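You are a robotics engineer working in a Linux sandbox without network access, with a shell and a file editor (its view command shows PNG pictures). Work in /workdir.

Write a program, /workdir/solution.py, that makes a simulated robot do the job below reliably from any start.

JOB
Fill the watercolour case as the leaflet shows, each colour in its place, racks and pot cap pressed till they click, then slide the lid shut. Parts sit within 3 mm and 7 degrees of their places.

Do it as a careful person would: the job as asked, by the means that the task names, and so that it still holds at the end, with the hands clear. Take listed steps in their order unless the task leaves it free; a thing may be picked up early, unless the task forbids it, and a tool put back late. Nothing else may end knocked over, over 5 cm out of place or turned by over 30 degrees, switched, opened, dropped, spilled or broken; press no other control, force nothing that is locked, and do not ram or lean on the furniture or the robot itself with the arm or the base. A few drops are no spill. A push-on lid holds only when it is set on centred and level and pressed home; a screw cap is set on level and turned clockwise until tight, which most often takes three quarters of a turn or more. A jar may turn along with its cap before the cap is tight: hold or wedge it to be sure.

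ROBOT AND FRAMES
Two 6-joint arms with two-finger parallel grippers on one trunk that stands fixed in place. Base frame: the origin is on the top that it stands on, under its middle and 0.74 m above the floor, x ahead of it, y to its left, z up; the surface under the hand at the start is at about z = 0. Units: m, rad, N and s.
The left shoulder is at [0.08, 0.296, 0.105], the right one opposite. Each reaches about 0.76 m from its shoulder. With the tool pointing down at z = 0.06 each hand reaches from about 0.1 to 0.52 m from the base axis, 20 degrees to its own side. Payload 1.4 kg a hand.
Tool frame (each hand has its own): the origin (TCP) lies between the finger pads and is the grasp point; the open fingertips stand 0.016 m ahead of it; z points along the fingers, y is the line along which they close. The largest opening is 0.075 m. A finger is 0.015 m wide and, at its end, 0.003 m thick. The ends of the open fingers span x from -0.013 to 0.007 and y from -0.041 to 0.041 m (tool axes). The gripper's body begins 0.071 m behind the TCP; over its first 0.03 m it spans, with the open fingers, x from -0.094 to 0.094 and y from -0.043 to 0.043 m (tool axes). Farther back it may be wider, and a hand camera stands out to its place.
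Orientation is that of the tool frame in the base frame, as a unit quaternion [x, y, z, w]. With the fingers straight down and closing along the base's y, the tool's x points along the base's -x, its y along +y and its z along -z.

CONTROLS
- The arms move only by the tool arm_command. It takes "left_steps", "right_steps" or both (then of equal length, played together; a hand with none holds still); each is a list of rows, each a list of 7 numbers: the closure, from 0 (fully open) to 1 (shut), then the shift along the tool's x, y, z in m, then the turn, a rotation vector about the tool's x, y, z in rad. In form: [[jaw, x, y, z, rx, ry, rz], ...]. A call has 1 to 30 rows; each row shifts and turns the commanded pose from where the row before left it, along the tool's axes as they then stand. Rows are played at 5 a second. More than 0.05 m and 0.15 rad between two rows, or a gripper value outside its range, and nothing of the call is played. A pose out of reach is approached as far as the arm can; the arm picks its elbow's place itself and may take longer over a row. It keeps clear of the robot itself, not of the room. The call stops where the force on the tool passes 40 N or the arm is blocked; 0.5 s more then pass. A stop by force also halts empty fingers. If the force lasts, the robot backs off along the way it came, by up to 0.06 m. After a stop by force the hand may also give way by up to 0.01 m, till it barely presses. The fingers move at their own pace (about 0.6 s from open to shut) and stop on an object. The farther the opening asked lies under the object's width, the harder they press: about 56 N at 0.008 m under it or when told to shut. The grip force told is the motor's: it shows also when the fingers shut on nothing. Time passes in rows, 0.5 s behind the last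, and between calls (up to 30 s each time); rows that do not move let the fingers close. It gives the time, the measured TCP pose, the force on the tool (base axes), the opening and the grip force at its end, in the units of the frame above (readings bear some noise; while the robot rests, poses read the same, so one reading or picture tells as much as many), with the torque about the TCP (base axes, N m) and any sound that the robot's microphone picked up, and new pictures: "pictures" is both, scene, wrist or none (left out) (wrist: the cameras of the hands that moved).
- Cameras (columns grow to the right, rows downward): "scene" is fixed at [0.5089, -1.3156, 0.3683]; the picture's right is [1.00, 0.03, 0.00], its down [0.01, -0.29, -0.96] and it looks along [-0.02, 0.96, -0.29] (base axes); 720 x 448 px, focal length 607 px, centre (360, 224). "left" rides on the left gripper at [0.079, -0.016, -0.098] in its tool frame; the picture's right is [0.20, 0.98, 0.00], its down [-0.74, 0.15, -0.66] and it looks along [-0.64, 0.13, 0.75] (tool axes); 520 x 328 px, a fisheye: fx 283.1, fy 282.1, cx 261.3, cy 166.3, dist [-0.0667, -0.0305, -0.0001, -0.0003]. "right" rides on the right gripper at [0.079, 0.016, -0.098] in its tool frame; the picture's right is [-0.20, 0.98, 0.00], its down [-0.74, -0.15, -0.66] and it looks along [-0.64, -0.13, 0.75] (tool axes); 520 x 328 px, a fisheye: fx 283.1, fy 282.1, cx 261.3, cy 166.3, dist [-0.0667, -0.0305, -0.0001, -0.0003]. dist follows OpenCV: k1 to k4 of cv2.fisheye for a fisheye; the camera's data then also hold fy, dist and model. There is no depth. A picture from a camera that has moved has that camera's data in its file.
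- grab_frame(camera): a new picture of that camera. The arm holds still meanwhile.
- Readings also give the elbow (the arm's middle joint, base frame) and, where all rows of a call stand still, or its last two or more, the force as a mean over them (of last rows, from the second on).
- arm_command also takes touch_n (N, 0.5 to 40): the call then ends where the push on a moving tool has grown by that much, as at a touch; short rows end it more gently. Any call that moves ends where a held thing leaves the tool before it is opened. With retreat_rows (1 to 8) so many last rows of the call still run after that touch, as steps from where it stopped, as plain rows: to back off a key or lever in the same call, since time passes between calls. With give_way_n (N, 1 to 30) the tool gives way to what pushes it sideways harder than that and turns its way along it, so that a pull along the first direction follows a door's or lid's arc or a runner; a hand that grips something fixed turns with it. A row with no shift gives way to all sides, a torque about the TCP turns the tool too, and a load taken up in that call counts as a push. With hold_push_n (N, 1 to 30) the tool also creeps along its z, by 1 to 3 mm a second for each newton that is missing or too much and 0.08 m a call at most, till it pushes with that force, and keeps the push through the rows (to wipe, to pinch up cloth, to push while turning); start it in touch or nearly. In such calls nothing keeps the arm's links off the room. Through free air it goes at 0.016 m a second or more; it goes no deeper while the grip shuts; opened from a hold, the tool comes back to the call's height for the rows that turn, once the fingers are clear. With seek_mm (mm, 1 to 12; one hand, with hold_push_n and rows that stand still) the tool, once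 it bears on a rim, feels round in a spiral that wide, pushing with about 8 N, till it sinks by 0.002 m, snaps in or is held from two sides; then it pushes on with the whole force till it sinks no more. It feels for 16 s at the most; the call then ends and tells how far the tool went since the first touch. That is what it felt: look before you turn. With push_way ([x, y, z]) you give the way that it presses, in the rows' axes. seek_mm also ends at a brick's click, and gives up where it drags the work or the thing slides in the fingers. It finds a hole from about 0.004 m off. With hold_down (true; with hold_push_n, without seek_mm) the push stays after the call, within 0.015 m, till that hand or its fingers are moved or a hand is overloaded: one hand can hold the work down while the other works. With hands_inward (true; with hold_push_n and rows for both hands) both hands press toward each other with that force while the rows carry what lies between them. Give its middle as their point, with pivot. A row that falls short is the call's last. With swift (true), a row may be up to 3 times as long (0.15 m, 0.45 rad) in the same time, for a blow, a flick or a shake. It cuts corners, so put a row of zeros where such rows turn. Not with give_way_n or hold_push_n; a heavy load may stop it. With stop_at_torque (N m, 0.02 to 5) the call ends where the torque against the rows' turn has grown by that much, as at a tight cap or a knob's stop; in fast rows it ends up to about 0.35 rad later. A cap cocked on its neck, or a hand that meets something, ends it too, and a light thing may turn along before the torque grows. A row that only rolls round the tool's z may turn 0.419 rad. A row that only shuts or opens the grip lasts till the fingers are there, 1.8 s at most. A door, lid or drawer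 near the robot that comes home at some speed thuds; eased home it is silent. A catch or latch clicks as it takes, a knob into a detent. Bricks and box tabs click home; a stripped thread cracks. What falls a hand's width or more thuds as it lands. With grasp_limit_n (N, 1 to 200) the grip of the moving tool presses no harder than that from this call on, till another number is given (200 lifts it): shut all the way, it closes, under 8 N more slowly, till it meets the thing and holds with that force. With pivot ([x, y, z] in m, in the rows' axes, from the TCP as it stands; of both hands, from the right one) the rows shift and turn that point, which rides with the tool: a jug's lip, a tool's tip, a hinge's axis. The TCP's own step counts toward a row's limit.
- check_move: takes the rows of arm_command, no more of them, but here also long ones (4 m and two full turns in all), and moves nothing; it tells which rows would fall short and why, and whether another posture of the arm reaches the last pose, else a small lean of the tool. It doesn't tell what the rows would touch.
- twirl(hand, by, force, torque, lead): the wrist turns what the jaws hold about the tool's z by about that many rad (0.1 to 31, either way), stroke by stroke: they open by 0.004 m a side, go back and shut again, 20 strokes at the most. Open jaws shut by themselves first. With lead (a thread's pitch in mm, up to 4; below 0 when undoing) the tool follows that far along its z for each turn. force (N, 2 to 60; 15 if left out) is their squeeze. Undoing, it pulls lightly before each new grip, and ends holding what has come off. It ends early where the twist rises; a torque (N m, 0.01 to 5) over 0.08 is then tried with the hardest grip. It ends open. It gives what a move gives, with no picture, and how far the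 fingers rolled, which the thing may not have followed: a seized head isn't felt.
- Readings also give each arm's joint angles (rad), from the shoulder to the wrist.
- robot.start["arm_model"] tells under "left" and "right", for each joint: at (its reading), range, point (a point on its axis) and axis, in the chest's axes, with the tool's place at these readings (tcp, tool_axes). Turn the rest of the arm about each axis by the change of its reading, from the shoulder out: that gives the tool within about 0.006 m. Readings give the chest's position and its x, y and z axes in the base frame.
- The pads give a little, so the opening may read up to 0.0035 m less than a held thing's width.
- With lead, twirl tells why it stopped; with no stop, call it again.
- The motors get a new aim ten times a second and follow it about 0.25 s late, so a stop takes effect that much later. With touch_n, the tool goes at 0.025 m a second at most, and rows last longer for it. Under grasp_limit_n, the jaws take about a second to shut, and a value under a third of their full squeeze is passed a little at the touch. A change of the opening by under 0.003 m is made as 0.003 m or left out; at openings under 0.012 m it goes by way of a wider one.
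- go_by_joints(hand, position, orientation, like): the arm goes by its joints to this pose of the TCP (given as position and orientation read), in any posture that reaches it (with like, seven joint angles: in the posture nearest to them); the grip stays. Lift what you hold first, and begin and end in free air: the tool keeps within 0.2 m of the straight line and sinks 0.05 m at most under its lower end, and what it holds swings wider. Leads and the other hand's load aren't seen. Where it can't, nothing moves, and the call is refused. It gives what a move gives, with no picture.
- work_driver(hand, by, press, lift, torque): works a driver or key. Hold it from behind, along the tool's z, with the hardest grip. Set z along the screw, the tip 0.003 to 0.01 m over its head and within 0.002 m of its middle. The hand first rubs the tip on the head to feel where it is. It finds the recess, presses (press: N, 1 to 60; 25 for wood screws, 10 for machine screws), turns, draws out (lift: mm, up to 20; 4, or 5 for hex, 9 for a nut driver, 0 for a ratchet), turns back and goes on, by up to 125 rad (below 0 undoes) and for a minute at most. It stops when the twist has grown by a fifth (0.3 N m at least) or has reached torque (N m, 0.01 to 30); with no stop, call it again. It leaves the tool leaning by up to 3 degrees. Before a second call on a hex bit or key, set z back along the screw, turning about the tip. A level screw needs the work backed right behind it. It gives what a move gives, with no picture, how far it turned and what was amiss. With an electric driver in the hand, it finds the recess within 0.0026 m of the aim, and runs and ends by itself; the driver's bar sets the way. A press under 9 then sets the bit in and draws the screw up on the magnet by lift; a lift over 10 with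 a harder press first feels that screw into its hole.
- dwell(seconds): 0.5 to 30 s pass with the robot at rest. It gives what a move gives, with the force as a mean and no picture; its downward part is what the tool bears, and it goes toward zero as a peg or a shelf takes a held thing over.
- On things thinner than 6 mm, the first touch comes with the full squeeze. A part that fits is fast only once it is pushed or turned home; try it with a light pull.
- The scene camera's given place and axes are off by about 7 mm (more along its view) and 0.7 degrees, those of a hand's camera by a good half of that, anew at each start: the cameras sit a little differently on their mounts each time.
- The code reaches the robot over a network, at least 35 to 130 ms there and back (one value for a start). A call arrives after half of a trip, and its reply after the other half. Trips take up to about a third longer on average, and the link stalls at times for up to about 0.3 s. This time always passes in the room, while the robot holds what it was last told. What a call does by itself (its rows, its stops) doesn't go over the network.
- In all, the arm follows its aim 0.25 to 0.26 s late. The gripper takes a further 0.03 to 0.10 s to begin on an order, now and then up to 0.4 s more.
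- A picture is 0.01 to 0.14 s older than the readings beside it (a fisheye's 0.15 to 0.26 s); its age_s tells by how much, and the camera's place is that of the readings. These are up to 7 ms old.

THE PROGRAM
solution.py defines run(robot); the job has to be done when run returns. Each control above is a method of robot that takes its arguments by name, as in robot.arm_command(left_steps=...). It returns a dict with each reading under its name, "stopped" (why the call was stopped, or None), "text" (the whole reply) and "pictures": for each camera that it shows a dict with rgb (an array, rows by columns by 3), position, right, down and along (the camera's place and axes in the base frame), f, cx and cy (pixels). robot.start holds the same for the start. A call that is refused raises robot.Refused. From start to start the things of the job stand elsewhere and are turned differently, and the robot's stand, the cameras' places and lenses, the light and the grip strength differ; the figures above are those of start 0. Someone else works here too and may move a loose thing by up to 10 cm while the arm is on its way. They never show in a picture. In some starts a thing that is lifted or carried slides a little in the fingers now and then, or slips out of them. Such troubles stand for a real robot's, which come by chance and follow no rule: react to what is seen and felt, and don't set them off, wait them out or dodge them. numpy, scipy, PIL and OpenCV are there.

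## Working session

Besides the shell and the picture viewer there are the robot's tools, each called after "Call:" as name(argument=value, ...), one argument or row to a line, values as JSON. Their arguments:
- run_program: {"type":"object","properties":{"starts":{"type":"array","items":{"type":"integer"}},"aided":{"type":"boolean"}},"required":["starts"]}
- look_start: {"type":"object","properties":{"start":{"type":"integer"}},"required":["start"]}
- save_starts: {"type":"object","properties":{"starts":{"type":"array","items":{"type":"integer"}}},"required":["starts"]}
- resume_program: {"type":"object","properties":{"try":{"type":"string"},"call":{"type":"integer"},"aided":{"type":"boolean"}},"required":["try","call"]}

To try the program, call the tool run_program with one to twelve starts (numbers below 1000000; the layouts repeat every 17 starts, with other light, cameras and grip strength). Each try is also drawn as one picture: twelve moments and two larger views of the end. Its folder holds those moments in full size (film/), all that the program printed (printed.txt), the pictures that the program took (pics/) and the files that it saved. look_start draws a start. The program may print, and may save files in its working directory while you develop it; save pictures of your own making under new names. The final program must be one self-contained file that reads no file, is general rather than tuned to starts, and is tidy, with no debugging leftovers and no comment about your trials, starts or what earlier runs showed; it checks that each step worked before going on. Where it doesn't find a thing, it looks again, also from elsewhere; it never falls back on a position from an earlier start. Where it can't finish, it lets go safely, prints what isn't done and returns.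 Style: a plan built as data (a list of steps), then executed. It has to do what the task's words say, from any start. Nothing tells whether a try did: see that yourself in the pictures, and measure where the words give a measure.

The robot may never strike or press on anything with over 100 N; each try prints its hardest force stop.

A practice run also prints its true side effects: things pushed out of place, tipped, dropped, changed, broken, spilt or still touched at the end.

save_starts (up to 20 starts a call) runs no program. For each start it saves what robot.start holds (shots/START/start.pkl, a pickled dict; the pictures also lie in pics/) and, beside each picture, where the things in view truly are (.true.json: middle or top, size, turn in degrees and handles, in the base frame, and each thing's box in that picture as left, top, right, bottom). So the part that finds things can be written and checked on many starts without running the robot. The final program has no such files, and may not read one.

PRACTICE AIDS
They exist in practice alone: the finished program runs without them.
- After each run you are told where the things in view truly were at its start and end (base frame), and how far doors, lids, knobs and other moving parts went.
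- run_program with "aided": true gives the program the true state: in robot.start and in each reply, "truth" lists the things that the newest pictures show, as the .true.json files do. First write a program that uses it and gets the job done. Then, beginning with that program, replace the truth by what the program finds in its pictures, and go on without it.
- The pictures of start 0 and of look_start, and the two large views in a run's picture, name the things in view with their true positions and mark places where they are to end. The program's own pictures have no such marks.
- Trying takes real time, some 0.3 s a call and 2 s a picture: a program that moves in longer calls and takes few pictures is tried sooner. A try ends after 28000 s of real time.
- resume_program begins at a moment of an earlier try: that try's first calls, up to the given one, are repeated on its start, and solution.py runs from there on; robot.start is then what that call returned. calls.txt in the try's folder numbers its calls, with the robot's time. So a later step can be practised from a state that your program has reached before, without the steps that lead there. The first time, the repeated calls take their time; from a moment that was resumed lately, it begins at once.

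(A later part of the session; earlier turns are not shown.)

```bash
cd /workdir && cat src/k_worker.py src/l_plan.py x4.py
```

```text
# ---------------------------------------------------------------- handling

GRIP_FORCES = {"pan": 30, "rack": 40, "well": 20, "pot": 20, "cap": 20, "brush": 25, "lid": 56}
IN_HAND_DOUBT = np.diag([0.0015, 0.0007, 0.0015, 0.01, 0.05, 0.01]) ** 2
NUDGE_HEIGHT = 0.030
TIP = MM * np.array([[-6, 0, 16], [7, 0, 16]])


@dataclass
class Step:
    name: str
    kind: Kind
    way: str                # the Worker's method that leads the part in
    seat: tuple             # in the case, in mm
    rim: float = 0.0        # how far over the seat the edge lies that the part has to pass, in mm
    colour: str = None
    click: tuple = None     # where on the part to press it home, in mm

    @property
    def T(self):
        return pose(MM * np.array(self.seat))


def entries(step):
    """The ways to lead a part into its seat with one corner first, each as poses in the case, and what each is worth.

    The tilted part comes down beside its place till it touches, sweeps level till its low corner
    meets the seat's corner, and sinks. The last pose is the one that the corner then has.
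    """
    kind, dip = step.kind, min(step.rim + 0.3, 3.8)
    ways, worths = [], []
    for angle, offset in zip(*combinations(np.arange(8) * np.pi / 4 if kind.round else np.arange(1, 8, 2) * np.pi / 4, (-4.5, -2))):
        side = np.array([np.cos(angle), np.sin(angle), 0])
        corner = kind.half * (side if kind.round else np.round(side))
        drop = np.cross(UP, corner / kind.half ** 2) * MM * dip * (1 if kind.round else 0.54)
        along = side * (-1 if kind is CAP_KIND else 1)
        stations = ((offset, 22, 1), (offset, 4, 1), (offset, -dip - 2, 1), (2, -dip - 2, 1), (5, -dip - 3.5, 1),
                    (4, -dip - 5, 1), (1, -dip - 4.5, 0), (0, -dip, 1))
        ways.append([step.T @ pose(corner + MM * (a * along + (step.rim + z) * UP)) @ rot(lean * drop) @ pose(-corner)
                     for a, z, lean in stations])
        worths.append(-0.0008 * offset)
    return np.array(ways), np.array(worths)


def close_fit(view, kind, wire, T, doubt, reaches, **options):
    """A fit in one close picture, which tells a small part's distance only roughly."""
    ray = np.r_[unit(apply(T, kind.middle) - view.eye), 0, 0, 0]
    noise = np.outer(ray, ray) * (0.00003 / kind.half.max()) ** 2
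    found = fit(view, wire, T, doubt + noise, reaches, paint_at(view, kind, T), **options)
    found.T = nudge(T, doubt @ np.linalg.solve(doubt + noise, between(T, found.T)))
    return found


class Worker:
    def __init__(self, robot):
        self.robot, self.arms = robot, [Arm(robot, "left"), Arm(robot, "right")]
        self.room, self.hands, self.busy = None, [], None

    def survey(self):
        view = View(self.robot.start["pictures"]["scene"])
        view.balance(grey_gain(view.rgb, ~view.blocked))
        view.blocked |= view.cover_balls(np.vstack([arm.balls() for arm in self.arms] + [MAST_BALLS]))
        bench = find_bench(view)
        room = self.room = Room(self.arms, bench)
        points = bench_points(room)

        def away(arm):
            return norm(arm.root[:2] - apply(bench, (-0.25, 0, 0))[:2])

        main, second = sorted(self.arms, key=away)
        for arm in self.arms:
            arm.sync()
        self.hands, self.busy = [main], second
        self.use(main)
        views = scan(room, main, points, 5, (0, FULL_GAP, 0.03))
        if away(second) < 0.6:
            self.hands.append(second)
            self.use(second)
            own, others = (norm(points[:, :2] - arm.root[:2]) for arm in (second, main))
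            views += scan(room, second, points[own < np.clip(others + 0.15, 0.35, away(second) + 0.05)], 14, (0, FULL_GAP, 0.03))
        calibrate(room, views)
        hulls = [apply(room.case.T, MM * box_corners(*upright(CASE_LENGTH, CASE_WIDTH, CASE_HEIGHT))),
                 apply(room.leaflet, MM * leaflet_corners())]
        find_parts(room, [view.without(hulls) for view in views], points)

    def use(self, arm):
        if self.busy is not arm:
            self.room.travel(self.busy, self.room.parked(self.busy))
            self.busy = arm

    def go(self, arm, tool):
        """Travel to a pose of the tool and take a picture there."""
        self.use(arm)
        self.room.travel(arm, inverse(arm.root, tool), still=2)
        return self.room.look(arm)

    def spot(self, part, view, reach=0.01, height=0.0015):
        """Fit a part that should lie at rest in a picture; height is the doubt in that."""
        kind, room = part.kind, self.room
        view = view.without([apply(other.T, other.kind.corners) for other in room.parts
                             if other is not part and other.seat is not None and other.kind is PAN_KIND])
        size = kind.half.max()
        T = sweep(view, kind.wire, part.T, reach, 0 if kind.round and part.T[2, 2] > 0.9 else reach / 3 / size / DEG, size)
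        guesses = [T]
        for grow in (0.003, -0.003) * (reach > 0.005):
            rest = room.settled(kind, levelled(T), grow)
            if all(norm(between(guess, rest)[3:]) > 0.08 for guess in guesses):
                guesses.append(rest)
        fits = [close_fit(view, kind, kind.wire, guess, np.diag([0.003, 0.003, height, lean, lean, 0.05]) ** 2, (6, 4, 2.5))
                for guess in guesses for lean in [0.004 + 0.1 * norm(between(guess, levelled(guess))[3:])]]
        found = max(fits, key=lambda found: found.score + 0.03 * (found is fits[0]))
        note("spot", part.kind.name, part.colour, ["%.2f" % f.score for f in fits], between(part.T, found.T))
        if found.score < 0.4:
            raise Trouble(f"the {part.kind.name} is not where it was")
        part.T = found.T

    def spot_held(self, arm, view):
        kind, T, turn = arm.held.kind, view.tool @ arm.hold, both_parts(view.tool)
        found = close_fit(view, kind, kind.upper_wire, T, turn @ IN_HAND_DOUBT @ turn.T, (12, 8, 5, 3, 2),
                          blocked=view.off_lens if kind is PAN_KIND else None,
                          hidden=lambda points, eye: behind(*(apply(inv(self.room.case.T), p) for p in (points, eye)), CASE_WALLS[:4]))
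        note("held score %.2f n %d" % (found.score, found.count), between(arm.hold, inv(view.tool) @ found.T))
        arm.hold, arm.held.T = inv(view.tool) @ found.T, found.T

    def spot_case(self, view):
        """The case's pose as a picture has it."""
        room = self.room
        racks = [part for part in room.parts if part.kind is RACK_KIND and part.seat is not None]
        view = view.without([apply(part.T, part.kind.corners) for part in room.parts if part not in racks and part.kind is not LID_KIND])

        def wire(eye, up):
            tops = np.vstack([RACK_TOP[:0]] + [RACK_TOP + np.r_[rack.seat[:3, 3], 0, 0, 0, 0] for rack in racks])
            return np.vstack([case_wire(eye), tops[~behind(tops[:, :3], eye, CASE_WALLS)]])

        found = max((fit(view, wire, T, (0.003, 0.003, 0.003, 0.01, 0.01, 0.02), (6, 4, 2.5))
                     for T in (room.case.T, sweep(view, wire, room.case.T, 0.01, 3, 0.1))), key=lambda found: found.score)
        note("case score %.2f n %d" % (found.score, found.count), between(room.case.T, found.T))
        if found.score < 0.5:
            raise Trouble("the case is not where it was")
        room.put_case(found.T)
        return found.T

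    def feel(self, arm, part, grasp):
        """Touch the ground on both sides of a part, which tells its height better than pictures; False if it is too low."""
        room, tips = self.room, np.vstack([TIP + (0, side * (grasp.opening / 2 + 0.001), 0) for side in (1, -1)])

        def heights(tool):
            return np.array([(apply(tool, tips)[:, 2] - room.ground(apply(tool, tips), grow=grow)).min() for grow in (0.003, -0.003)])

        wanted, rest = part.T @ grasp.T, room.settled(part.kind, levelled(part.T))
        error = part.middle[2] - apply(rest, part.kind.middle)[2]
        if abs(error) > 0.007 or heights(wanted)[1] - error > 0.016:
            return False
        arm.glide(hover(wanted, 0.012), wanted, shift(z=error - heights(wanted)[1] - 0.006) @ wanted, still=2)
        felt = min(heights(arm.tool), key=lambda height: abs(height - error))
        note("feel: seen %.1f felt" % (error / MM), heights(arm.tool) / MM, arm.force)
        if abs(felt - error) < 0.005:
            ray = unit(part.middle - apply(hover(wanted), arm.mount[:3, 3]))
            part.T = pose((felt - error) * ray / ray[2]) @ part.T
        return True

    def take(self, part, move):
        arm, grasp = move.arm, move.grasp
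        arm.opening, part.T = grasp.opening, move.start
        self.spot(part, self.go(arm, hover(part.T @ grasp.T)))
        felt = self.feel(arm, part, grasp)
        if not felt:
            arm.glide(hover(part.T @ grasp.T, 0.012), part.T @ grasp.T, still=2)
        self.spot(part, self.room.look(arm), 0.004, 0.0004 if felt else 0.0015)
        wanted = part.T @ grasp.T
        for attempt in range(7):
            miss = apply(inv(wanted) @ arm.tool, PAD) - PAD
            note("miss", between(np.eye(4), inv(wanted) @ arm.tool))
            if np.all(np.abs(miss) < np.array([0.002, 0.003, 0.001]) * (1 + attempt / 5)):
                break
            arm.glide(*[hover(wanted, 0.01)] * (attempt > 0), wanted, pace=0.008)
        else:
            raise Trouble(f"the hand did not get to the {part.kind.name}")
        arm.grip(0, grasp_limit_n=GRIP_FORCES[part.kind.name])
        miss = apply(inv(wanted) @ arm.tool, PAD) - PAD
        note("gap %.1f" % (arm.gap / MM), arm.reply[arm.name + "_grip_force"], miss / MM)
        if not -0.005 < arm.gap - grasp.width < 0.003:
            raise Trouble(f"the {part.kind.name} was not gripped")
        arm.held, arm.hold = part, pose(-miss * (1, 0, 1)) @ inv(grasp.shut)
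        arm.glide(hover(arm.tool), pace=0.02)

    def let_go(self, arm, opening):
        arm.push(0 * UP, still=1)
        arm.held.T, arm.held = arm.tool @ arm.hold, None
        arm.grip(opening)

    def draw_back(self, arm):
        arm.glide(hover(arm.tool, 0.015), hover(arm.tool), still=2)
        return self.room.look(arm)

    def put(self, part, move):
        arm = move.arm
        self.spot_held(arm, self.go(arm, hover(move.end @ inv(arm.hold))))
        wanted = move.end @ inv(arm.hold)
        arm.glide(hover(wanted, 0.012), shift(z=-0.002) @ wanted, pace=0.008)
        note("put", between(wanted, arm.tool))
        self.let_go(arm, move.grasp.opening)
        part.T = level(part.T @ inv(move.end) @ level(move.end)) @ inv(level(move.end)) @ move.end
        self.spot(part, self.draw_back(arm))

    def tilt_in(self, arm, step, move, view):
        """Lead a rack or pan into its seat with one corner first."""
        room, part = self.room, arm.held
        equal = inv(room.case.T @ step.T) @ move.end
        for _ in range(4):
            self.spot_held(arm, view)
            case = self.spot_case(view)
            ways, worths = entries(step)
            ways = case @ ways @ equal @ inv(arm.hold)
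            load = np.c_[apply(arm.hold, part.kind.rim), np.zeros(len(part.kind.rim))]
            boxes = [box for box in room.boxes([part]) if (box[0][2, 3] + MM * box[2][2]) > MM * (step.seat[2] + step.rim + 1.5)]
            q = inverse(arm.root, ways)
            gaps = [room.clearance(arm, q[:, [0, 1, 2, -1]], arm.gap, None, boxes).min(1) + 0.002,
                    room.low_gap(placed(ways[:, :3], load), boxes).min(1) - 0.0015]
            gaps = np.where(arm.slack(q).min(1) > 0, np.min(gaps, 0), -1)
            best = (np.minimum(gaps, 0.004) + 0.1 * gaps + worths).argmax()
            note("ways", best, (gaps / MM).round(1).tolist())
            way = ways[best, :-1]
            arm.glide(*way[:2], still=0)
            arm.glide(way[2], pace=0.006)
            arm.glide(*shift(z=between(way[2], arm.tool)[2] + 0.0003) @ way[3:5], pace=0.005)
            arm.glide(*way[5:], pace=0.008, still=2)
            view = room.look(arm)
            self.spot_held(arm, view)
            off = between(np.eye(4), inv(self.spot_case(view) @ step.T) @ view.tool @ arm.hold @ inv(equal))
            note("OFF", off, arm.force)
            if norm(off[:2]) < 0.0025 and off[2] < MM * max(step.rim - 2, 2):
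                return self.let_go(arm, move.grasp.width + 0.011)
            arm.glide(hover(arm.tool), still=2)
            view = room.look(arm)
        raise Trouble(f"the {step.name} would not go in")

    def nudge_in(self, arm, step, move, view):
        """Set a round part down a little beside its seat, where it tips in, and sweep it home with one finger."""
        room, opening = self.room, move.grasp.width + 0.008
        self.spot_held(arm, view)
        case = self.spot_case(view)
        tool = case @ inv(room.case.T) @ move.end @ inv(move.grasp.shut)
        bottom = tool @ arm.hold
        lowest = np.r_[bottom[:2, 3], apply(bottom, step.kind.rim)[:, 2].min()]
        down = pose(apply(case @ step.T, MM * step.rim * UP) - lowest) @ tool
        level_with = shift(z=apply(case, NUDGE_HEIGHT * UP)[2] - apply(down, TIP)[:, 2].min()) @ down
        sweeps = np.array([[pose(a * sign * tool[:3, 1]) @ T for a, T in ((-0.003, down), (-0.003, level_with), (0.0085, level_with))]
                           for sign in (1, -1)])
        boxes = room.boxes([arm.held] + [part for part in room.parts if part.kind is POT_KIND and step.kind is CAP_KIND])
        gaps = room.clearance(arm, inverse(arm.root, sweeps), opening, None, boxes).min(1)
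        note("sweeps", gaps / MM)
        down, start, end = sweeps[gaps.argmax()]
        arm.glide(hover(down, 0.025), shift(z=0.008) @ down, shift(z=-0.003) @ down, pace=0.008, still=2)
        note("down", between(down, arm.tool), truth(step.kind.name, np.array(step.seat) + step.kind.middle / MM))
        self.let_go(arm, opening)
        note("open", truth(step.kind.name, np.array(step.seat) + step.kind.middle / MM))
        arm.glide(start, end, shift(z=0.003) @ level_with, pace=0.005)

    def lay_in(self, arm, step, move, view):
        """Lower the brush past the end wall, line it up over its forks and let it drop in."""
        equal, forks = inv(self.room.case.T @ step.T) @ move.end, MM * np.array([[-69, 0, 0], [68, 0, 0]])
        seat = self.spot_case(view) @ step.T
        arm.glide(*(seat @ shift(0.006, 0, z) @ equal @ inv(arm.hold) for z in (0.033, 0.015)), still=2)
        for attempt in range(8):
            view = self.room.look(arm)
            seat = self.spot_case(view) @ step.T
            arm.glide(*(seat @ shift(x, 0, z) @ equal @ inv(arm.hold) for x, z in ((0.003, 0.012), (0, 0.006), (-0.002, 0.001))), pace=0.006, still=2)
            off = apply(inv(seat) @ arm.tool @ arm.hold @ inv(equal), forks) - forks
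            note("lay", off / MM, truth("brush", step.seat), arm.force)
            if np.abs(off[:, 1]).max() < 0.0015 + 0.0002 * attempt:
                break
            arm.glide(shift(z=0.01) @ arm.tool, still=2)
        arm.glide(seat @ shift(-0.009, 0, 0.001) @ equal @ inv(arm.hold), pace=0.006)
        self.let_go(arm, move.grasp.width + 0.008)

    def drag_case(self, path):
        """Take the case by a wall and drag it as far along a path as the arm can."""
        room = self.room
        count, arm, grasp = case_grasp(room, self.hands, path)
        note("drag case", count, len(path), arm.name)
        arm.opening = grasp.opening
        self.spot_case(self.go(arm, hover(room.case.T @ grasp.T)))
        arm.glide(hover(room.case.T @ grasp.T, 0.025), room.case.T @ grasp.T)
        arm.grip(0, grasp_limit_n=56)
        note("gap %.1f" % (arm.gap / MM))
        hold = inv(arm.tool) @ room.case.T
        arm.glide(*path[1:count] @ inv(hold), pace=0.015)
        arm.push(0 * UP, still=1)
        room.put_case(arm.tool @ hold)
        arm.grip(grasp.opening)
        self.spot_case(self.draw_back(arm))

    def insert(self, part, move, step):
        arm, room = move.arm, self.room
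        equal = inv(room.case.T @ step.T) @ move.end
        getattr(self, step.way)(arm, step, move, self.go(arm, hover(move.end @ inv(arm.hold))))
        view = self.draw_back(arm)
        case = self.spot_case(view)
        part.T = case @ step.T @ equal
        found = close_fit(view, part.kind, part.kind.upper_wire, part.T, np.diag([0.002, 0.002, 0.001, 0.05, 0.05, 0.05]) ** 2, (6, 4, 2.5))
        note("SEATED %.2f" % found.score, between(np.eye(4), inv(case @ step.T) @ found.T @ inv(equal)), truth(part.kind.name, np.array(step.seat) + part.kind.middle / MM))
        part.seat = step.T @ equal
        if step.click:
            self.press(arm, apply(case @ step.T, MM * np.array(step.click)))
            note("PRESSED", truth(part.kind.name, np.array(step.seat) + part.kind.middle / MM))

    def press(self, arm, point):
        """Press on a point with the shut fingers till it clicks."""
        arm.grip(0)
        tips = apply(arm.tool, TIP)
        lowest = np.average(tips, 0, np.exp((tips[:, 2].min() - tips[:, 2]) / 0.002))
        touch = pose(point - lowest) @ arm.tool
        arm.glide(hover(touch, 0.012), shift(z=-0.001) @ touch)
        heard = []
        for force in (6, 12, 17, 22, 28):
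            arm.push(-force * UP, pace=0.01, still=2)
            note("press", force, between(touch, arm.tool), arm.force)
            heard.append(arm.reply.get("heard"))
            if "snap" in heard:
                break
        arm.glide(hover(touch), still=2)

    def install(self, step):
        room = self.room
        part = min((part for part in room.parts if part.kind is step.kind and part.seat is None and part.colour == step.colour),
                   key=lambda part: norm(part.middle - apply(room.case.T, step.T[:3, 3])))
        while part.seat is None:
            beneath = [other for other in room.parts if other.seat is not None and other.kind in (RACK_KIND, POT_KIND)
                       and norm((other.seat - step.T)[:2, 3]) < other.kind.half.max()]
            move = first_move(room, self.hands, part, room.case.T @ step.T, beneath)
            if move is None:
                raise Trouble(f"the {step.name} is out of reach")
            note("==", step.name, move.arm.name, move.last)
            self.take(part, move)
            if move.last:
                self.insert(part, move, step)
            else:
                self.put(part, move)


# ---------------------------------------------------------------- the job, in the leaflet's order

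PLAN = [
    *(Step("rack", RACK_KIND, "tilt_in", (*seat, 11), 2, click=(CELL_PITCH / 2, 0, RACK[2])) for seat in RACK_SEATS),
    *(Step(colour + " pan", PAN_KIND, "tilt_in", (RACK_SEATS[k // 5][0] + CELL_PITCH * (k % 5 - 2), RACK_SEATS[k // 5][1], 14), 7, colour)
      for k, colour in enumerate(PAINTS)),
    *(Step("well", WELL_KIND, "nudge_in", (*seat, 12.4), 6) for seat in WELL_SEATS),
    Step("pot", POT_KIND, "nudge_in", (*POT_SEAT, 12.4), 6),
    Step("cap", CAP_KIND, "nudge_in", (*POT_SEAT, 29.4), 7, click=(0, 0, CAP[1])),
    Step("brush", BRUSH_KIND, "lay_in", (-41.3, 0, 31), 4),
]
RESUME = ('032', 's14')
def experiment(w):
    global QUIET
    QUIET = True
    if not RESUME: w.survey(); w.use(w.hands[0])
    for k, step in list(enumerate(PLAN))[int(RESUME[1][1:]) if RESUME else 0:]:
        checkpoint(w, 's%d' % k)
        w.install(step)
    checkpoint(w, 's17')
```

```bash
cd /workdir && cat x18.py x19.py x13.py x14.py
```

```text
RESUME = ('040', 'lid')
CORNER = shift(MM * LID[0], -MM * LID[1])
def at(x, y, z, yaw=0, roll=0, pitch=0):
    return shift(MM * x, MM * y, MM * (GROOVE[0] + z)) @ rot_z(yaw * DEG) @ rot_y(pitch * DEG) @ rot_x(-roll * DEG) @ CORNER
def experiment(w):
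    global QUIET
    QUIET = True
    room = w.room; L, arm = room.arms
    LID_KIND.weight = 1.8
    if (inv(room.case.T) @ arm.tool @ arm.hold)[0, 0] < 0: arm.hold = arm.hold @ rot_z(np.pi)
    case0 = case = room.case.T
    arm.glide(case @ at(130, 68.5, 25) @ inv(arm.hold), still=2)
    view = room.look(arm); w.spot_held(arm, view)
    nose = apply(arm.hold @ inv(CORNER), np.zeros(3))
    def to(*stations, push=[(0, 0, 0)], **k):
        arm.glide(*(case @ at(*s) @ inv(arm.hold) for s in stations), point=nose, forces=push @ case[:3, :3].T, **k)
        off = between(shift(0, 0, MM * GROOVE[0]), inv(case0) @ arm.tool @ arm.hold @ inv(CORNER))
        note(np.array(stations[-1][:3]), push[-1], off, truth('lid'), arm.force, arm.reply.get('heard'))
        return (off - between(case0, case) @ both_parts(case0)) / MM
    off = to((116, 68.5, 20, 0, 0, -2), (116, 68.5, 2, 0, 0, -2), push=[(0, 0, 0), (0, 0, -1)], pace=0.008, still=2)
    case = case0 = case @ shift(z=MM * (off[2] - 8.3))
    to((116, 68.5, 18))
    for err in ((0, 0, 0, 0),):
        note('ERR', err)
        case = case0 @ shift(*MM * np.array(err[:3])) @ shift(0, 0, 0.045) @ rot_x(err[3] * DEG) @ shift(0, 0, -0.045)
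        to((140, 56, 18, 8, 1))
        bias = np.zeros(6)
        for _ in range(4):
            goal = np.array([117, 60, 4.5, 8, 0.5, 0])
            miss = goal[:3] - to(goal + bias + (4, -6, 6, 0, 0, 0), goal + bias, pace=0.006)[:3]
            if np.abs(miss).max() < 1.2: break
            bias[:3] += miss
        side = (0, 1.5, 0)
        to(bias + (117, 65, 4.5, 8, 0.5, 0), push=[(0, 0, 0), side], pace=0.003)
        to(bias + (117, 66, -2, 8, 0.5, 0), push=[side, (0, 1.5, -1.2)], pace=0.001)
        to(bias + (117, 69, 0, 3, 0.5, 0), push=[(0, 1.5, -1)], pace=0.002)
        off = to(bias + (114, 69, 0, 0, 0.3, 0), push=[(0, 1, -0.5)], pace=0.001)
        off = to(bias + (108, 69, 0, -1, 0.3, 0), push=[(0, 1, -0.5)], pace=0.001)
    for x in (80, 30, -20):
        to((x, off[1] - 1, off[2] + 0.5), pace=0.01)
    lid = arm.held
    w.let_go(arm, 0.03)
    view = w.draw_back(arm)
    case = case0 = w.spot_case(view)
    grasp = across((0, 0, 12), (0, 0, 1), 14, (-40,), rot_z(np.pi))[0]
    w.feel = lambda *a: False
    room.settled = lambda kind, T, grow=0: T
    w.spot(lid, view); del w.feel, room.settled
    checkpoint(w, 'half')
    arm.glide(hover(lid.T @ grasp.T), still=2)
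    w.spot(lid, room.look(arm), 0.004)
    arm.glide(hover(lid.T @ grasp.T, 0.012), lid.T @ grasp.T, still=2)
    arm.grip(0, grasp_limit_n=56); note(arm.gap)
    arm.hold = inv(arm.tool) @ lid.T
    off = between(shift(0, 0, MM * GROOVE[0]), inv(case0) @ arm.tool @ arm.hold @ inv(CORNER)) / MM
    nose = PAD
    for x in (-60, -100, -112, -118, -124, -130):
        to((x, off[1], off[2]), pace=0.008)
    for f in (2, 4, 6, 9):
        to((-126, off[1], off[2]), push=[(-f, 0, 0)], still=2); note([t['centre'] for t in arm.reply['truth'] if 'case' in t['name']])
    arm.push(0 * UP, still=1); arm.grip(0.03)
    w.draw_back(arm)
    w.go(arm, room.case.T @ shift(0.13, 0, 0.08) @ rot_z(np.pi) @ rot_y(-20 * DEG) @ DOWN)
    w.go(arm, room.case.T @ shift(0.15, 0, 0.08) @ rot_y(20 * DEG) @ DOWN)
RESUME = ('045', 'half')
def experiment(w):
    global QUIET
    QUIET = True
    room = w.room; L, arm = room.arms
    arm.glide(shift(0, -0.08, 0.03) @ arm.tool); room.travel(L, room.parked(L))
    lid = pick(w, 'lid'); case = room.case.T
    grasp = across((0, 0, 12), (0, 0, 1), 14, (-40,), rot_z(np.pi))[0]
    arm.glide(hover(lid.T @ grasp.T), still=2)
    room.settled = lambda kind, T, grow=0: T
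    w.spot(lid, room.look(arm), 0.004)
    arm.glide(hover(lid.T @ grasp.T, 0.012), lid.T @ grasp.T, still=2)
    arm.grip(0, grasp_limit_n=56); note(arm.gap)
    start = arm.tool
    goal = pose(case[:3, 0] * -0.104) @ start
    arm.glide(goal, forces=[-1 * case[:3, 0]], pace=0.01, still=2)
    for f, d in ((2, 0), (5, 6), (9, 14), (13, 22), (17, 28)):
        arm.glide(goal, forces=[-f * case[:3, 0] - d * UP], pace=0.01, still=2)
        note(f, between(start, arm.tool), arm.force, truth('lid'), [t['centre'] for t in arm.reply['truth'] if 'case' in t['name']], arm.reply.get('heard'))
    arm.push(0 * UP, still=1); arm.grip(0.03)
    w.draw_back(arm)
    w.go(arm, room.case.T @ shift(0.13, 0, 0.08) @ rot_z(np.pi) @ rot_y(-20 * DEG) @ DOWN)
    w.go(arm, room.case.T @ shift(0.02, 0, 0.1) @ rot_z(np.pi) @ rot_y(-40 * DEG) @ DOWN); del room.settled; checkpoint(w, 'shut')
RESUME = ('032', 's14')
def tr(name):
    L = [e[3]['truth'] for e in SPY.log if e[3].get('truth')]
    return [(np.round(np.array(t['centre']) / MM).tolist(), t['yaw'], t['tilt']) for t in L[-1] if name in t['name']]
def drag(w, arm, part, point, way, depth, name):
    room = w.room
    arm.opening = 0
    yaw = np.arctan2(*(point - arm.root)[1::-1])
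    T = pose(point) @ rot_z(yaw) @ DOWN @ shift(z=-0.016)
    w.go(arm, hover(T)); note(name, tr(name), tr('board'))
    arm.glide(shift(z=-depth) @ T, pace=0.008, still=2); note('touch', between(T, arm.tool), arm.force)
    arm.glide(pose(way - depth * UP) @ T, pace=0.008, still=2); note('moved', between(T, arm.tool), arm.force, tr(name), tr('board'))
    arm.glide(hover(arm.tool), still=2); room.look(arm); note('end', tr(name))
    part.T = pose(way) @ part.T
def experiment(w):
    global QUIET
    QUIET = True
    room = w.room; arm = w.arms[1]
    cap, lid, pot = pick(w, 'cap'), pick(w, 'lid'), pick(w, 'pot')
    drag(w, arm, cap, apply(cap.T, (0, 0, 0.009)), np.array([-0.02, 0.03, 0]), 0.004, 'cap')
    drag(w, arm, cap, apply(cap.T, (0, 0, 0.009)), np.array([0.02, -0.03, 0]), 0.010, 'cap')
    along = lid.T[:3, 0] * np.sign(lid.T[:3, 0] @ (arm.root - lid.middle))
    drag(w, arm, lid, apply(lid.T, (0, 0, 0.0044)) + 0.06 * along, 0.03 * along, 0.006, 'lid')
    drag(w, arm, lid, apply(lid.T, (0, 0, 0.0044)) + 0.04 * along, -0.03 * along, 0.014, 'lid')
RESUME = ('037', 's16')
def experiment(w):
    global QUIET
    QUIET = True
    room = w.room
    w.install(PLAN[16])
    checkpoint(w, 's17')
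    for _ in range(3):
        arm, path = case_path(room, w.hands)
        if len(path) == 0: break
        w.drag_case(path)
    checkpoint(w, 'placed')
    lid = pick(w, 'lid')
    grasp = [g for g in across((0, 0, 12), (0, 0, 1), 14, (-15,), rot_z(np.pi))][0]
    starts = [lid.T @ S for S in lid.kind.symmetry]
    slack = [arm.slack(inverse(arm.root, T @ grasp.T)) for T in starts]
    note(slack)
    w.take(lid, Move(arm, grasp, starts[np.argmax(slack)], None, True))
    w.spot_held(arm, room.look(arm))
    view = w.go(arm, hover(room.case.T @ lid_at(140, 0, 0, NOSE_UP) @ inv(arm.hold)))
    w.spot_held(arm, view); w.spot_case(view)
    checkpoint(w, 'lid')
    arm.glide(room.case.T @ lid_at(140, 0, 3, NOSE_UP) @ inv(arm.hold), still=2)
    view = room.look(arm)
    w.spot_held(arm, view); w.spot_case(view)
    note(truth('lid'))
```

```bash
cd /workdir && cat t19.py t50.py t24.py vw.py; ls runs | tail -5; ls pics | head -30
```

```text
from dbg2 import *
KN={k.name:k for k in KINDS}
def getroom(s):
    bench,leaf,boards,case,parts,errs=pickle.load(open(f'room{s}.pkl','rb'));st=pickle.load(open(f'shots/{s}/start.pkl','rb'))
    arms=[Arm(Stub(st),n) for n in('left','right')];room=Room(arms,bench);room.leaflet,room.leaflet_doubt=leaf,(.005,.005)
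    room.boards=[Landmark(b,None,None) for b in boards];room.case=Landmark(case,None,None);room.parts=[Part(KN[k],T,colour=c) for k,T,c in parts]
    for a,e in zip(arms,errs): a.errors=e;a.motor=PARKED+(a.motor[0],0,0,0,0,0)
    return room,[a for a in arms if a.errors.any()]
ROW=list(PAINTS)
def seats(room):
    out=[];ps=lambda n:[p for p in room.parts if p.kind.name==n]
    out+=[(p,shift(*(MM*np.array((*r,11))))) for p,r in zip(ps('rack'),RACK_SEATS)]
    un=[c for c in ROW if not any(p.colour==c for p in room.parts)]
    for p in ps('pan'): p.colour=p.colour or un.pop()
    out+=[([p for p in ps('pan') if p.colour==c][0],shift(*(MM*np.array((-41.7+24*(i%5-2),26 if i<5 else -26,13))))) for i,c in enumerate(ROW)]
    out+=[(p,shift(*(MM*np.array((*r,12.4))))) for p,r in zip(ps('well'),WELL_SEATS)]
    out+=[(ps('pot')[0],shift(.083,.0278,.0124)),(ps('cap')[0],shift(.083,.0278,.0294)),(ps('brush')[0],shift(-.0413,0,.033)),(ps('lid')[0],shift(.004,0,.042))]
    return out
if __name__=='__main__':
  for s in map(int,sys.argv[1:]):
    room,arms=getroom(s);txt='';t0=time.time()
    for p,seat in seats(room):
        T=room.case.T@seat;chain='';r=min(norm(p.middle[:2]-a.root[:2]) for a in arms)
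        for k in range(4):
            m=first_move(room,arms,p,T,[q for q in room.parts if q.seat is not None and q.kind.name in('rack','pot')])
            if m is None: chain+='X';break
            tl=[np.arccos(-(P@m.grasp.T)[2,2])/DEG for P in(m.start,m.end)]
            chain+=m.arm.name[0]+'%d>%d'%tuple(np.round(tl))+('' if m.last else '(%.1f)'%m.cost);p.T=m.end
            if m.last: break
        p.T,p.seat=T,seat
        if 'X' in chain or len(chain)>22 or r<.13: txt+=' %s@%.2f:%s'%(p.colour or p.kind.name,r,chain)
    print(s,'%.0fs'%(time.time()-t0),txt)
from t19 import *
import json
for s,name in [(1,'brown'),(3,'teal'),(3,'brush'),(5,'purple'),(6,'cap'),(6,'brush'),(10,'brown'),(10,'cap'),(12,'red'),(15,'cap'),(16,'well'),(16,'cap')]+[(s,'lid') for s in (0,1,3,4,5,6,7,10,12,14,15,16)]:
    room,arms=getroom(s)
    for p,seat in seats(room):
        if name in (p.colour,p.kind.name) and not (name=='well' and norm(p.middle-arms[0].root)<.7):
            out=[]
            for a in arms:
                c,_=grasp_costs(room,a,p,p.T,room.boxes([p]),True); out.append('%s r=%.3f n=%d min %.1f'%(a.name[0],norm((p.middle-a.root)[:2]),np.isfinite(c).sum(),c.min()))
            B=inv(room.boards[1].T)@p.T; a=arms[-1]
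            print(s,name,out,'board',(B[:3,3]/MM).round(),'yaw %.0f'%(yaw_of(B)/DEG),'up',B[:2,2].round(2),'off radial %.0f'%(wrap(yaw_of(p.T)-np.arctan2(*(p.middle-a.root)[1::-1]),np.pi)/DEG),'root',((p.middle-a.root)[:2]/MM).round() if p.kind.name=='pan' else (apply(inv(room.boards[1].T),a.root)[:2]/MM).round())
            break
        p.T,p.seat=room.case.T@seat,seat
from t19 import *
ims=[]
for s in map(int,sys.argv[1:]):
    room,arms=getroom(s);im=np.full((600,640,3),255,np.uint8);B=inv(room.bench)
    def px(p): p=apply(B,p);return np.int32(np.c_[320-p[...,1]*520,110-p[...,0]*640*520/640])
    def box(T,lo,hi,col): cv2.polylines(im,[px(apply(T,MM*np.array([[lo[0],lo[1],0],[hi[0],lo[1],0],[hi[0],hi[1],0],[lo[0],hi[1],0]])))],True,col,1)
    for T,lo,hi in room.furniture(): box(T,lo,hi,(120,60,0))
    box(room.case.T,(128,-68),(375,68),(0,160,0));box(room.leaflet,(0,-211),(146,211),(0,0,0))
    for p in room.parts:
        if p.kind.round: cv2.circle(im,tuple(px(p.middle[None])[0]),int(p.kind.half[0]*520),(255,0,0) if p.kind.name=='cap' else (0,0,200),1)
        else:
            for lo,hi in p.kind.boxes: box(p.T,lo,hi,(0,0,200))
    for a in room.arms:
        c=tuple(px(a.root[None])[0]);box(pose(a.root),(-39,-103),(39,103),(0,0,0))
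        if a in arms: cv2.circle(im,c,260,(200,200,200),1);cv2.circle(im,c,int(.66*520),(200,200,200),1)
    cv2.circle(im,tuple(px(np.zeros((1,3)))[0]),28,(0,0,0),-1);cv2.putText(im,str(s),(5,60),0,.7,(0,0,0),2);ims.append(im[30:480])
sheet(ims,3)
# vw.py RUN [-s scale] [-c cols] [-z half] [-n] calls... : logged views with overlays -> pics/a.png
from dbg import *
KN={k.name:k for k in KINDS}
def rundir(r): return r if '/' in str(r) else sorted(glob.glob('/workdir/runs/%s*'%r))[0]
def views_of(r):
    L=pickle.load(open(rundir(r)+'/log.pkl','rb'));out={}
    for e in L['views']:
        v=View(dict(rgb=e['rgb'],f=e['focal'][0],fy=e['focal'][1],cx=e['centre'][0],cy=e['centre'][1],dist=e['dist'],position=e['T'][:3,3],right=e['T'][:3,0],down=e['T'][:3,1],along=e['T'][:3,2]))
        v.balance(e['gain']);v.blocked=np.unpackbits(e['blocked'])[:v.blocked.size].reshape(v.blocked.shape)>0;v.tool,v.gap,v.e=e['tool'],e['gap'],e;out[e['call']]=v
    return out,L['log']
def crop(im,v,p,half,sc):
    u,r=(v.project(p)*sc).astype(int);h=int(half*sc);u=np.clip(u,h,im.shape[1]-h);r=np.clip(r,min(h,im.shape[0]//2),im.shape[0]-min(h,im.shape[0]//2))
    return im[max(r-h,0):r+h,u-h:u+h]
if __name__=='__main__':
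    import argparse
    ap=argparse.ArgumentParser();ap.add_argument('run');ap.add_argument('calls',nargs='*',type=int);ap.add_argument('-s',type=float,default=1);ap.add_argument('-c',type=int,default=2);ap.add_argument('-z',type=int,default=0);ap.add_argument('-n',action='store_true')
    a=ap.parse_intermixed_args();V,_=views_of(a.run);print(list(V));ims=[]
    for c in a.calls or V:
        v=V[c];im=canvas(v,a.s,.8)
        if not a.n:
            for k,T,col in v.e['parts']:
                if k!=v.e['held'] or norm(T[:3,3]-(v.tool@v.e['hold'])[:3,3])>.2: overlay(im,v,KN[k].wire,T,a.s)
            if v.e['held']: overlay(im,v,KN[v.e['held']].wire,v.tool@v.e['hold'],a.s,(255,0,255))
            overlay(im,v,case_wire,v.e['case'],a.s,(0,255,255))
        if a.z: im=crop(im,v,apply(v.tool,(0,0,.016)),a.z,a.s).copy()
        cv2.putText(im,str(c),(4,16),0,.55,(0,255,255),2);ims.append(im)
    sheet(ims,a.c)
044_start9
045_start9
046_start9
047_start9
048_start9
a.png
b.png
m0.png
m1.png
m2.png
```

```bash
cd /workdir && cp -r src bak/4 && ./build.sh && python t24.py 0 1 3 4 5 6 10 12 15 && cp pics/a.png pics/b.png && python t24.py 16 2 7 8 9 11 13 14; cat dbg.py dbg2.py dl.py
```

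```text
from lib import *
import pickle,glob,sys,time
np.set_printoptions(precision=4,suppress=True,linewidth=170)
def canvas(v,sc=1,gam=0.7): return cv2.resize((255*(v.rgb[:,:,::-1]/255.)**gam).astype(np.uint8),None,fx=sc,fy=sc,interpolation=cv2.INTER_CUBIC if sc>=1 else cv2.INTER_AREA)
def overlay(im,v,wire_of,T,sc=1,col=(0,255,0)):
    w=wire_of(apply(inv(T),v.eye),T[2,:3]);P=apply(T,w[:,:3])
    for u,r in np.round((v.project(P)+.5)*sc-.5).astype(int):
        if 0<=u<im.shape[1]-1 and 0<=r<im.shape[0]-1: im[r:r+(2 if sc>=2 else 1),u:u+(2 if sc>=2 else 1)]=col
    return im
def sheet(ims,cols,out='pics/a.png'):
    h=max(i.shape[0] for i in ims);w=max(i.shape[1] for i in ims)
    ims=[cv2.copyMakeBorder(i,0,h-i.shape[0],0,w-i.shape[1],0) for i in ims]
    while len(ims)%cols: ims.append(ims[0]*0)
    cv2.imwrite(out,np.vstack([np.hstack(ims[i:i+cols]) for i in range(0,len(ims),cols)]))
def fmt(T): return '(%.1f %.1f %.1f y%.1f t%.1f)'%(*(T[:3,3]*1000),yaw_of(T)/DEG,tilt_of(T)/DEG)

class Stub:
    def __init__(s,start): s.start=start
def dataset(path):
    D=pickle.load(open(path if '/' in str(path) else f'runs/009_start{path}/survey.pkl','rb'))
    arms={n:Arm(Stub(D['start']),n) for n in('left','right')};views=[];truth={}
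    for e in D['log']:
        v=View(e['pic']);a=arms[e['arm']];v.arm,v.motor,v.way,v.gap=a,e['motor'],e['way'],e['gap'];a.locate(v)
        v.blocked=v.off_lens|v.cover([apply(v.tool,h) for h in finger_hulls(v.gap)],4);views.append(v)
        for t in e['truth'] or []: truth[(t['name'],*np.round(t['centre'],2))]=t
    for t in D['start'].get('truth',[]): truth[(t['name'],*np.round(t['centre'],2))]=t
    for a in arms.values():
        vs=[v for v in views if v.arm is a]
        if vs:
            g=grey_gain(np.vstack([v.rgb for v in vs]),np.vstack([~v.blocked for v in vs]))
            for v in vs: v.balance(g)
    return D,arms,views,list(truth.values())
def bundle(groups,make,P,names,reaches=(5,3,3,2,2,2),prior=3.,start=2):
    """groups: dicts T0,T,spread,items=[(view,blocked,paint,extra)] sharing one pose. make(P,extra)->wire_of. Refines P[names] (mm)."""
    P=dict(P);n_=len(names)
    for it,reach in enumerate(reaches):
        H=np.eye(n_)/prior**2;g=np.zeros(n_);sq=[];sc=[];keep=[]
        for G in groups:
            T=G.setdefault('T',G['T0']);spread=G['spread']
            A=np.diag(1/np.square(spread)) if np.ndim(spread)==1 else np.linalg.inv(spread)
            a=-A@between(G['T0'],T);B=np.zeros((6,n_))
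            for v,blocked,paint,extra in G['items']:
                e=apply(inv(T),v.eye);w=make(P,extra)(e,T[2,:3]);pts=apply(T,w[:,:3]);px=v.project(pts)
                bl=v.blocked if blocked is None else blocked
                sl=np.stack([v.project(pts+1e-5*k)-px for k in np.eye(3)],2)/1e-5
                t=unit(np.einsum('nij,nj->ni',sl,w[:,3:6]@T[:3,:3].T));n=t[:,::-1]*(1,-1);ac=np.einsum('ni,nij->nj',n,sl)
                J=np.c_[ac,np.cross(pts-T[:3,3],ac)];K=[]
                for nm in names:
                    w2=make({**P,nm:P[nm]+1e-4},extra)(e,T[2,:3])
                    K.append((ac*(apply(T,w2[:,:3])-pts)).sum(1)/1e-4 if len(w2)==len(w) else 0*J[:,0])
                K=np.array(K).T;sees=v.sees(px,bl)
                if sees.sum()<4: continue
                o,s=edge_strength(v,px,n,w[:,6],reach+1,bl,paint);s=s*np.exp(-.5*(o/(reach/2.))**2);b=s.argmax(1);r=np.arange(len(b));W=s[r,b]*sees/.5**2;o=o[r,b]
                A=A+J.T@(J*W[:,None]);B+=J.T@(K*W[:,None]);a+=J.T@(W*o);H+=K.T@(K*W[:,None]);g+=K.T@(W*o);sq.append((W@o**2,W.sum()));sc.append(W.sum()*.25/sees.sum())
            H-=B.T@np.linalg.solve(A,B);g-=B.T@np.linalg.solve(A,a);keep.append((G,A,B,a))
        d=np.linalg.solve(H,g)*(it>=start)
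        for nm,x in zip(names,d): P[nm]+=x
        for G,A,B,a in keep: G['T']=nudge(G['T'],np.linalg.solve(A,a-B@d))
    print('rms px %.2f score %.2f n %d'%(np.sqrt(np.sum(sq,0)[0]/np.sum(sq,0)[1]),np.mean(sc),len(sc)),' '.join('%s=%.2f(%.2f)'%(n,P[n],s) for n,s in zip(names,np.sqrt(np.diag(np.linalg.inv(H))))))
    return P
from dbg import *
import os
PATH={s:f'runs/{"009" if s in (0,3,8,9,10,13) else "010"}_start{s}/survey.pkl' for s in range(17)}
def load(s):
    D=pickle.load(open(PATH.get(s,s),'rb'));arms=[Arm(Stub(D['start']),n) for n in('left','right')];A={a.name:a for a in arms}
    room=Room(arms,D['bench']);views=[];truth=[]
    def add(ts):
        for t in ts or []:
            if not any(u['name']==t['name'] and norm(np.array(u['centre'])-t['centre'])<.004 for u in truth): truth.append(t)
    add(D['start'].get('truth'))
    for e in D['log']:
        a=A[e['arm']];o=[b for b in arms if b is not a][0]
        a.motor,a.way,a.gap=e['motor'],e['way'],e['gap'];o.motor=e['other'] if 'other' in e else e['motors'][o.name]
        a.robot.grab_frame=lambda camera:{'pictures':{camera:e['pic']}}
        views.append(room.look(a));add(e['truth'])
    for a in arms: a.robot=None
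    return D,room,views,truth
# load a checkpoint offline
from vw import *
import lib,types
def loadck(run,name):
    class U(pickle.Unpickler):
        def persistent_load(s,n): return None if n=='SPY' else getattr(lib,n)
    return U(open(rundir(run)+'/ck_%s.pkl'%name,'rb')).load()[1]
def mm(x): return '[%.1f %.1f %.1f | %.1f %.1f %.1f]'%(*(x[:3]/MM),*(x[3:]/DEG))
lib.note=lambda *a:print(*[mm(x) if isinstance(x,np.ndarray) and x.shape==(6,) else x for x in a])
```

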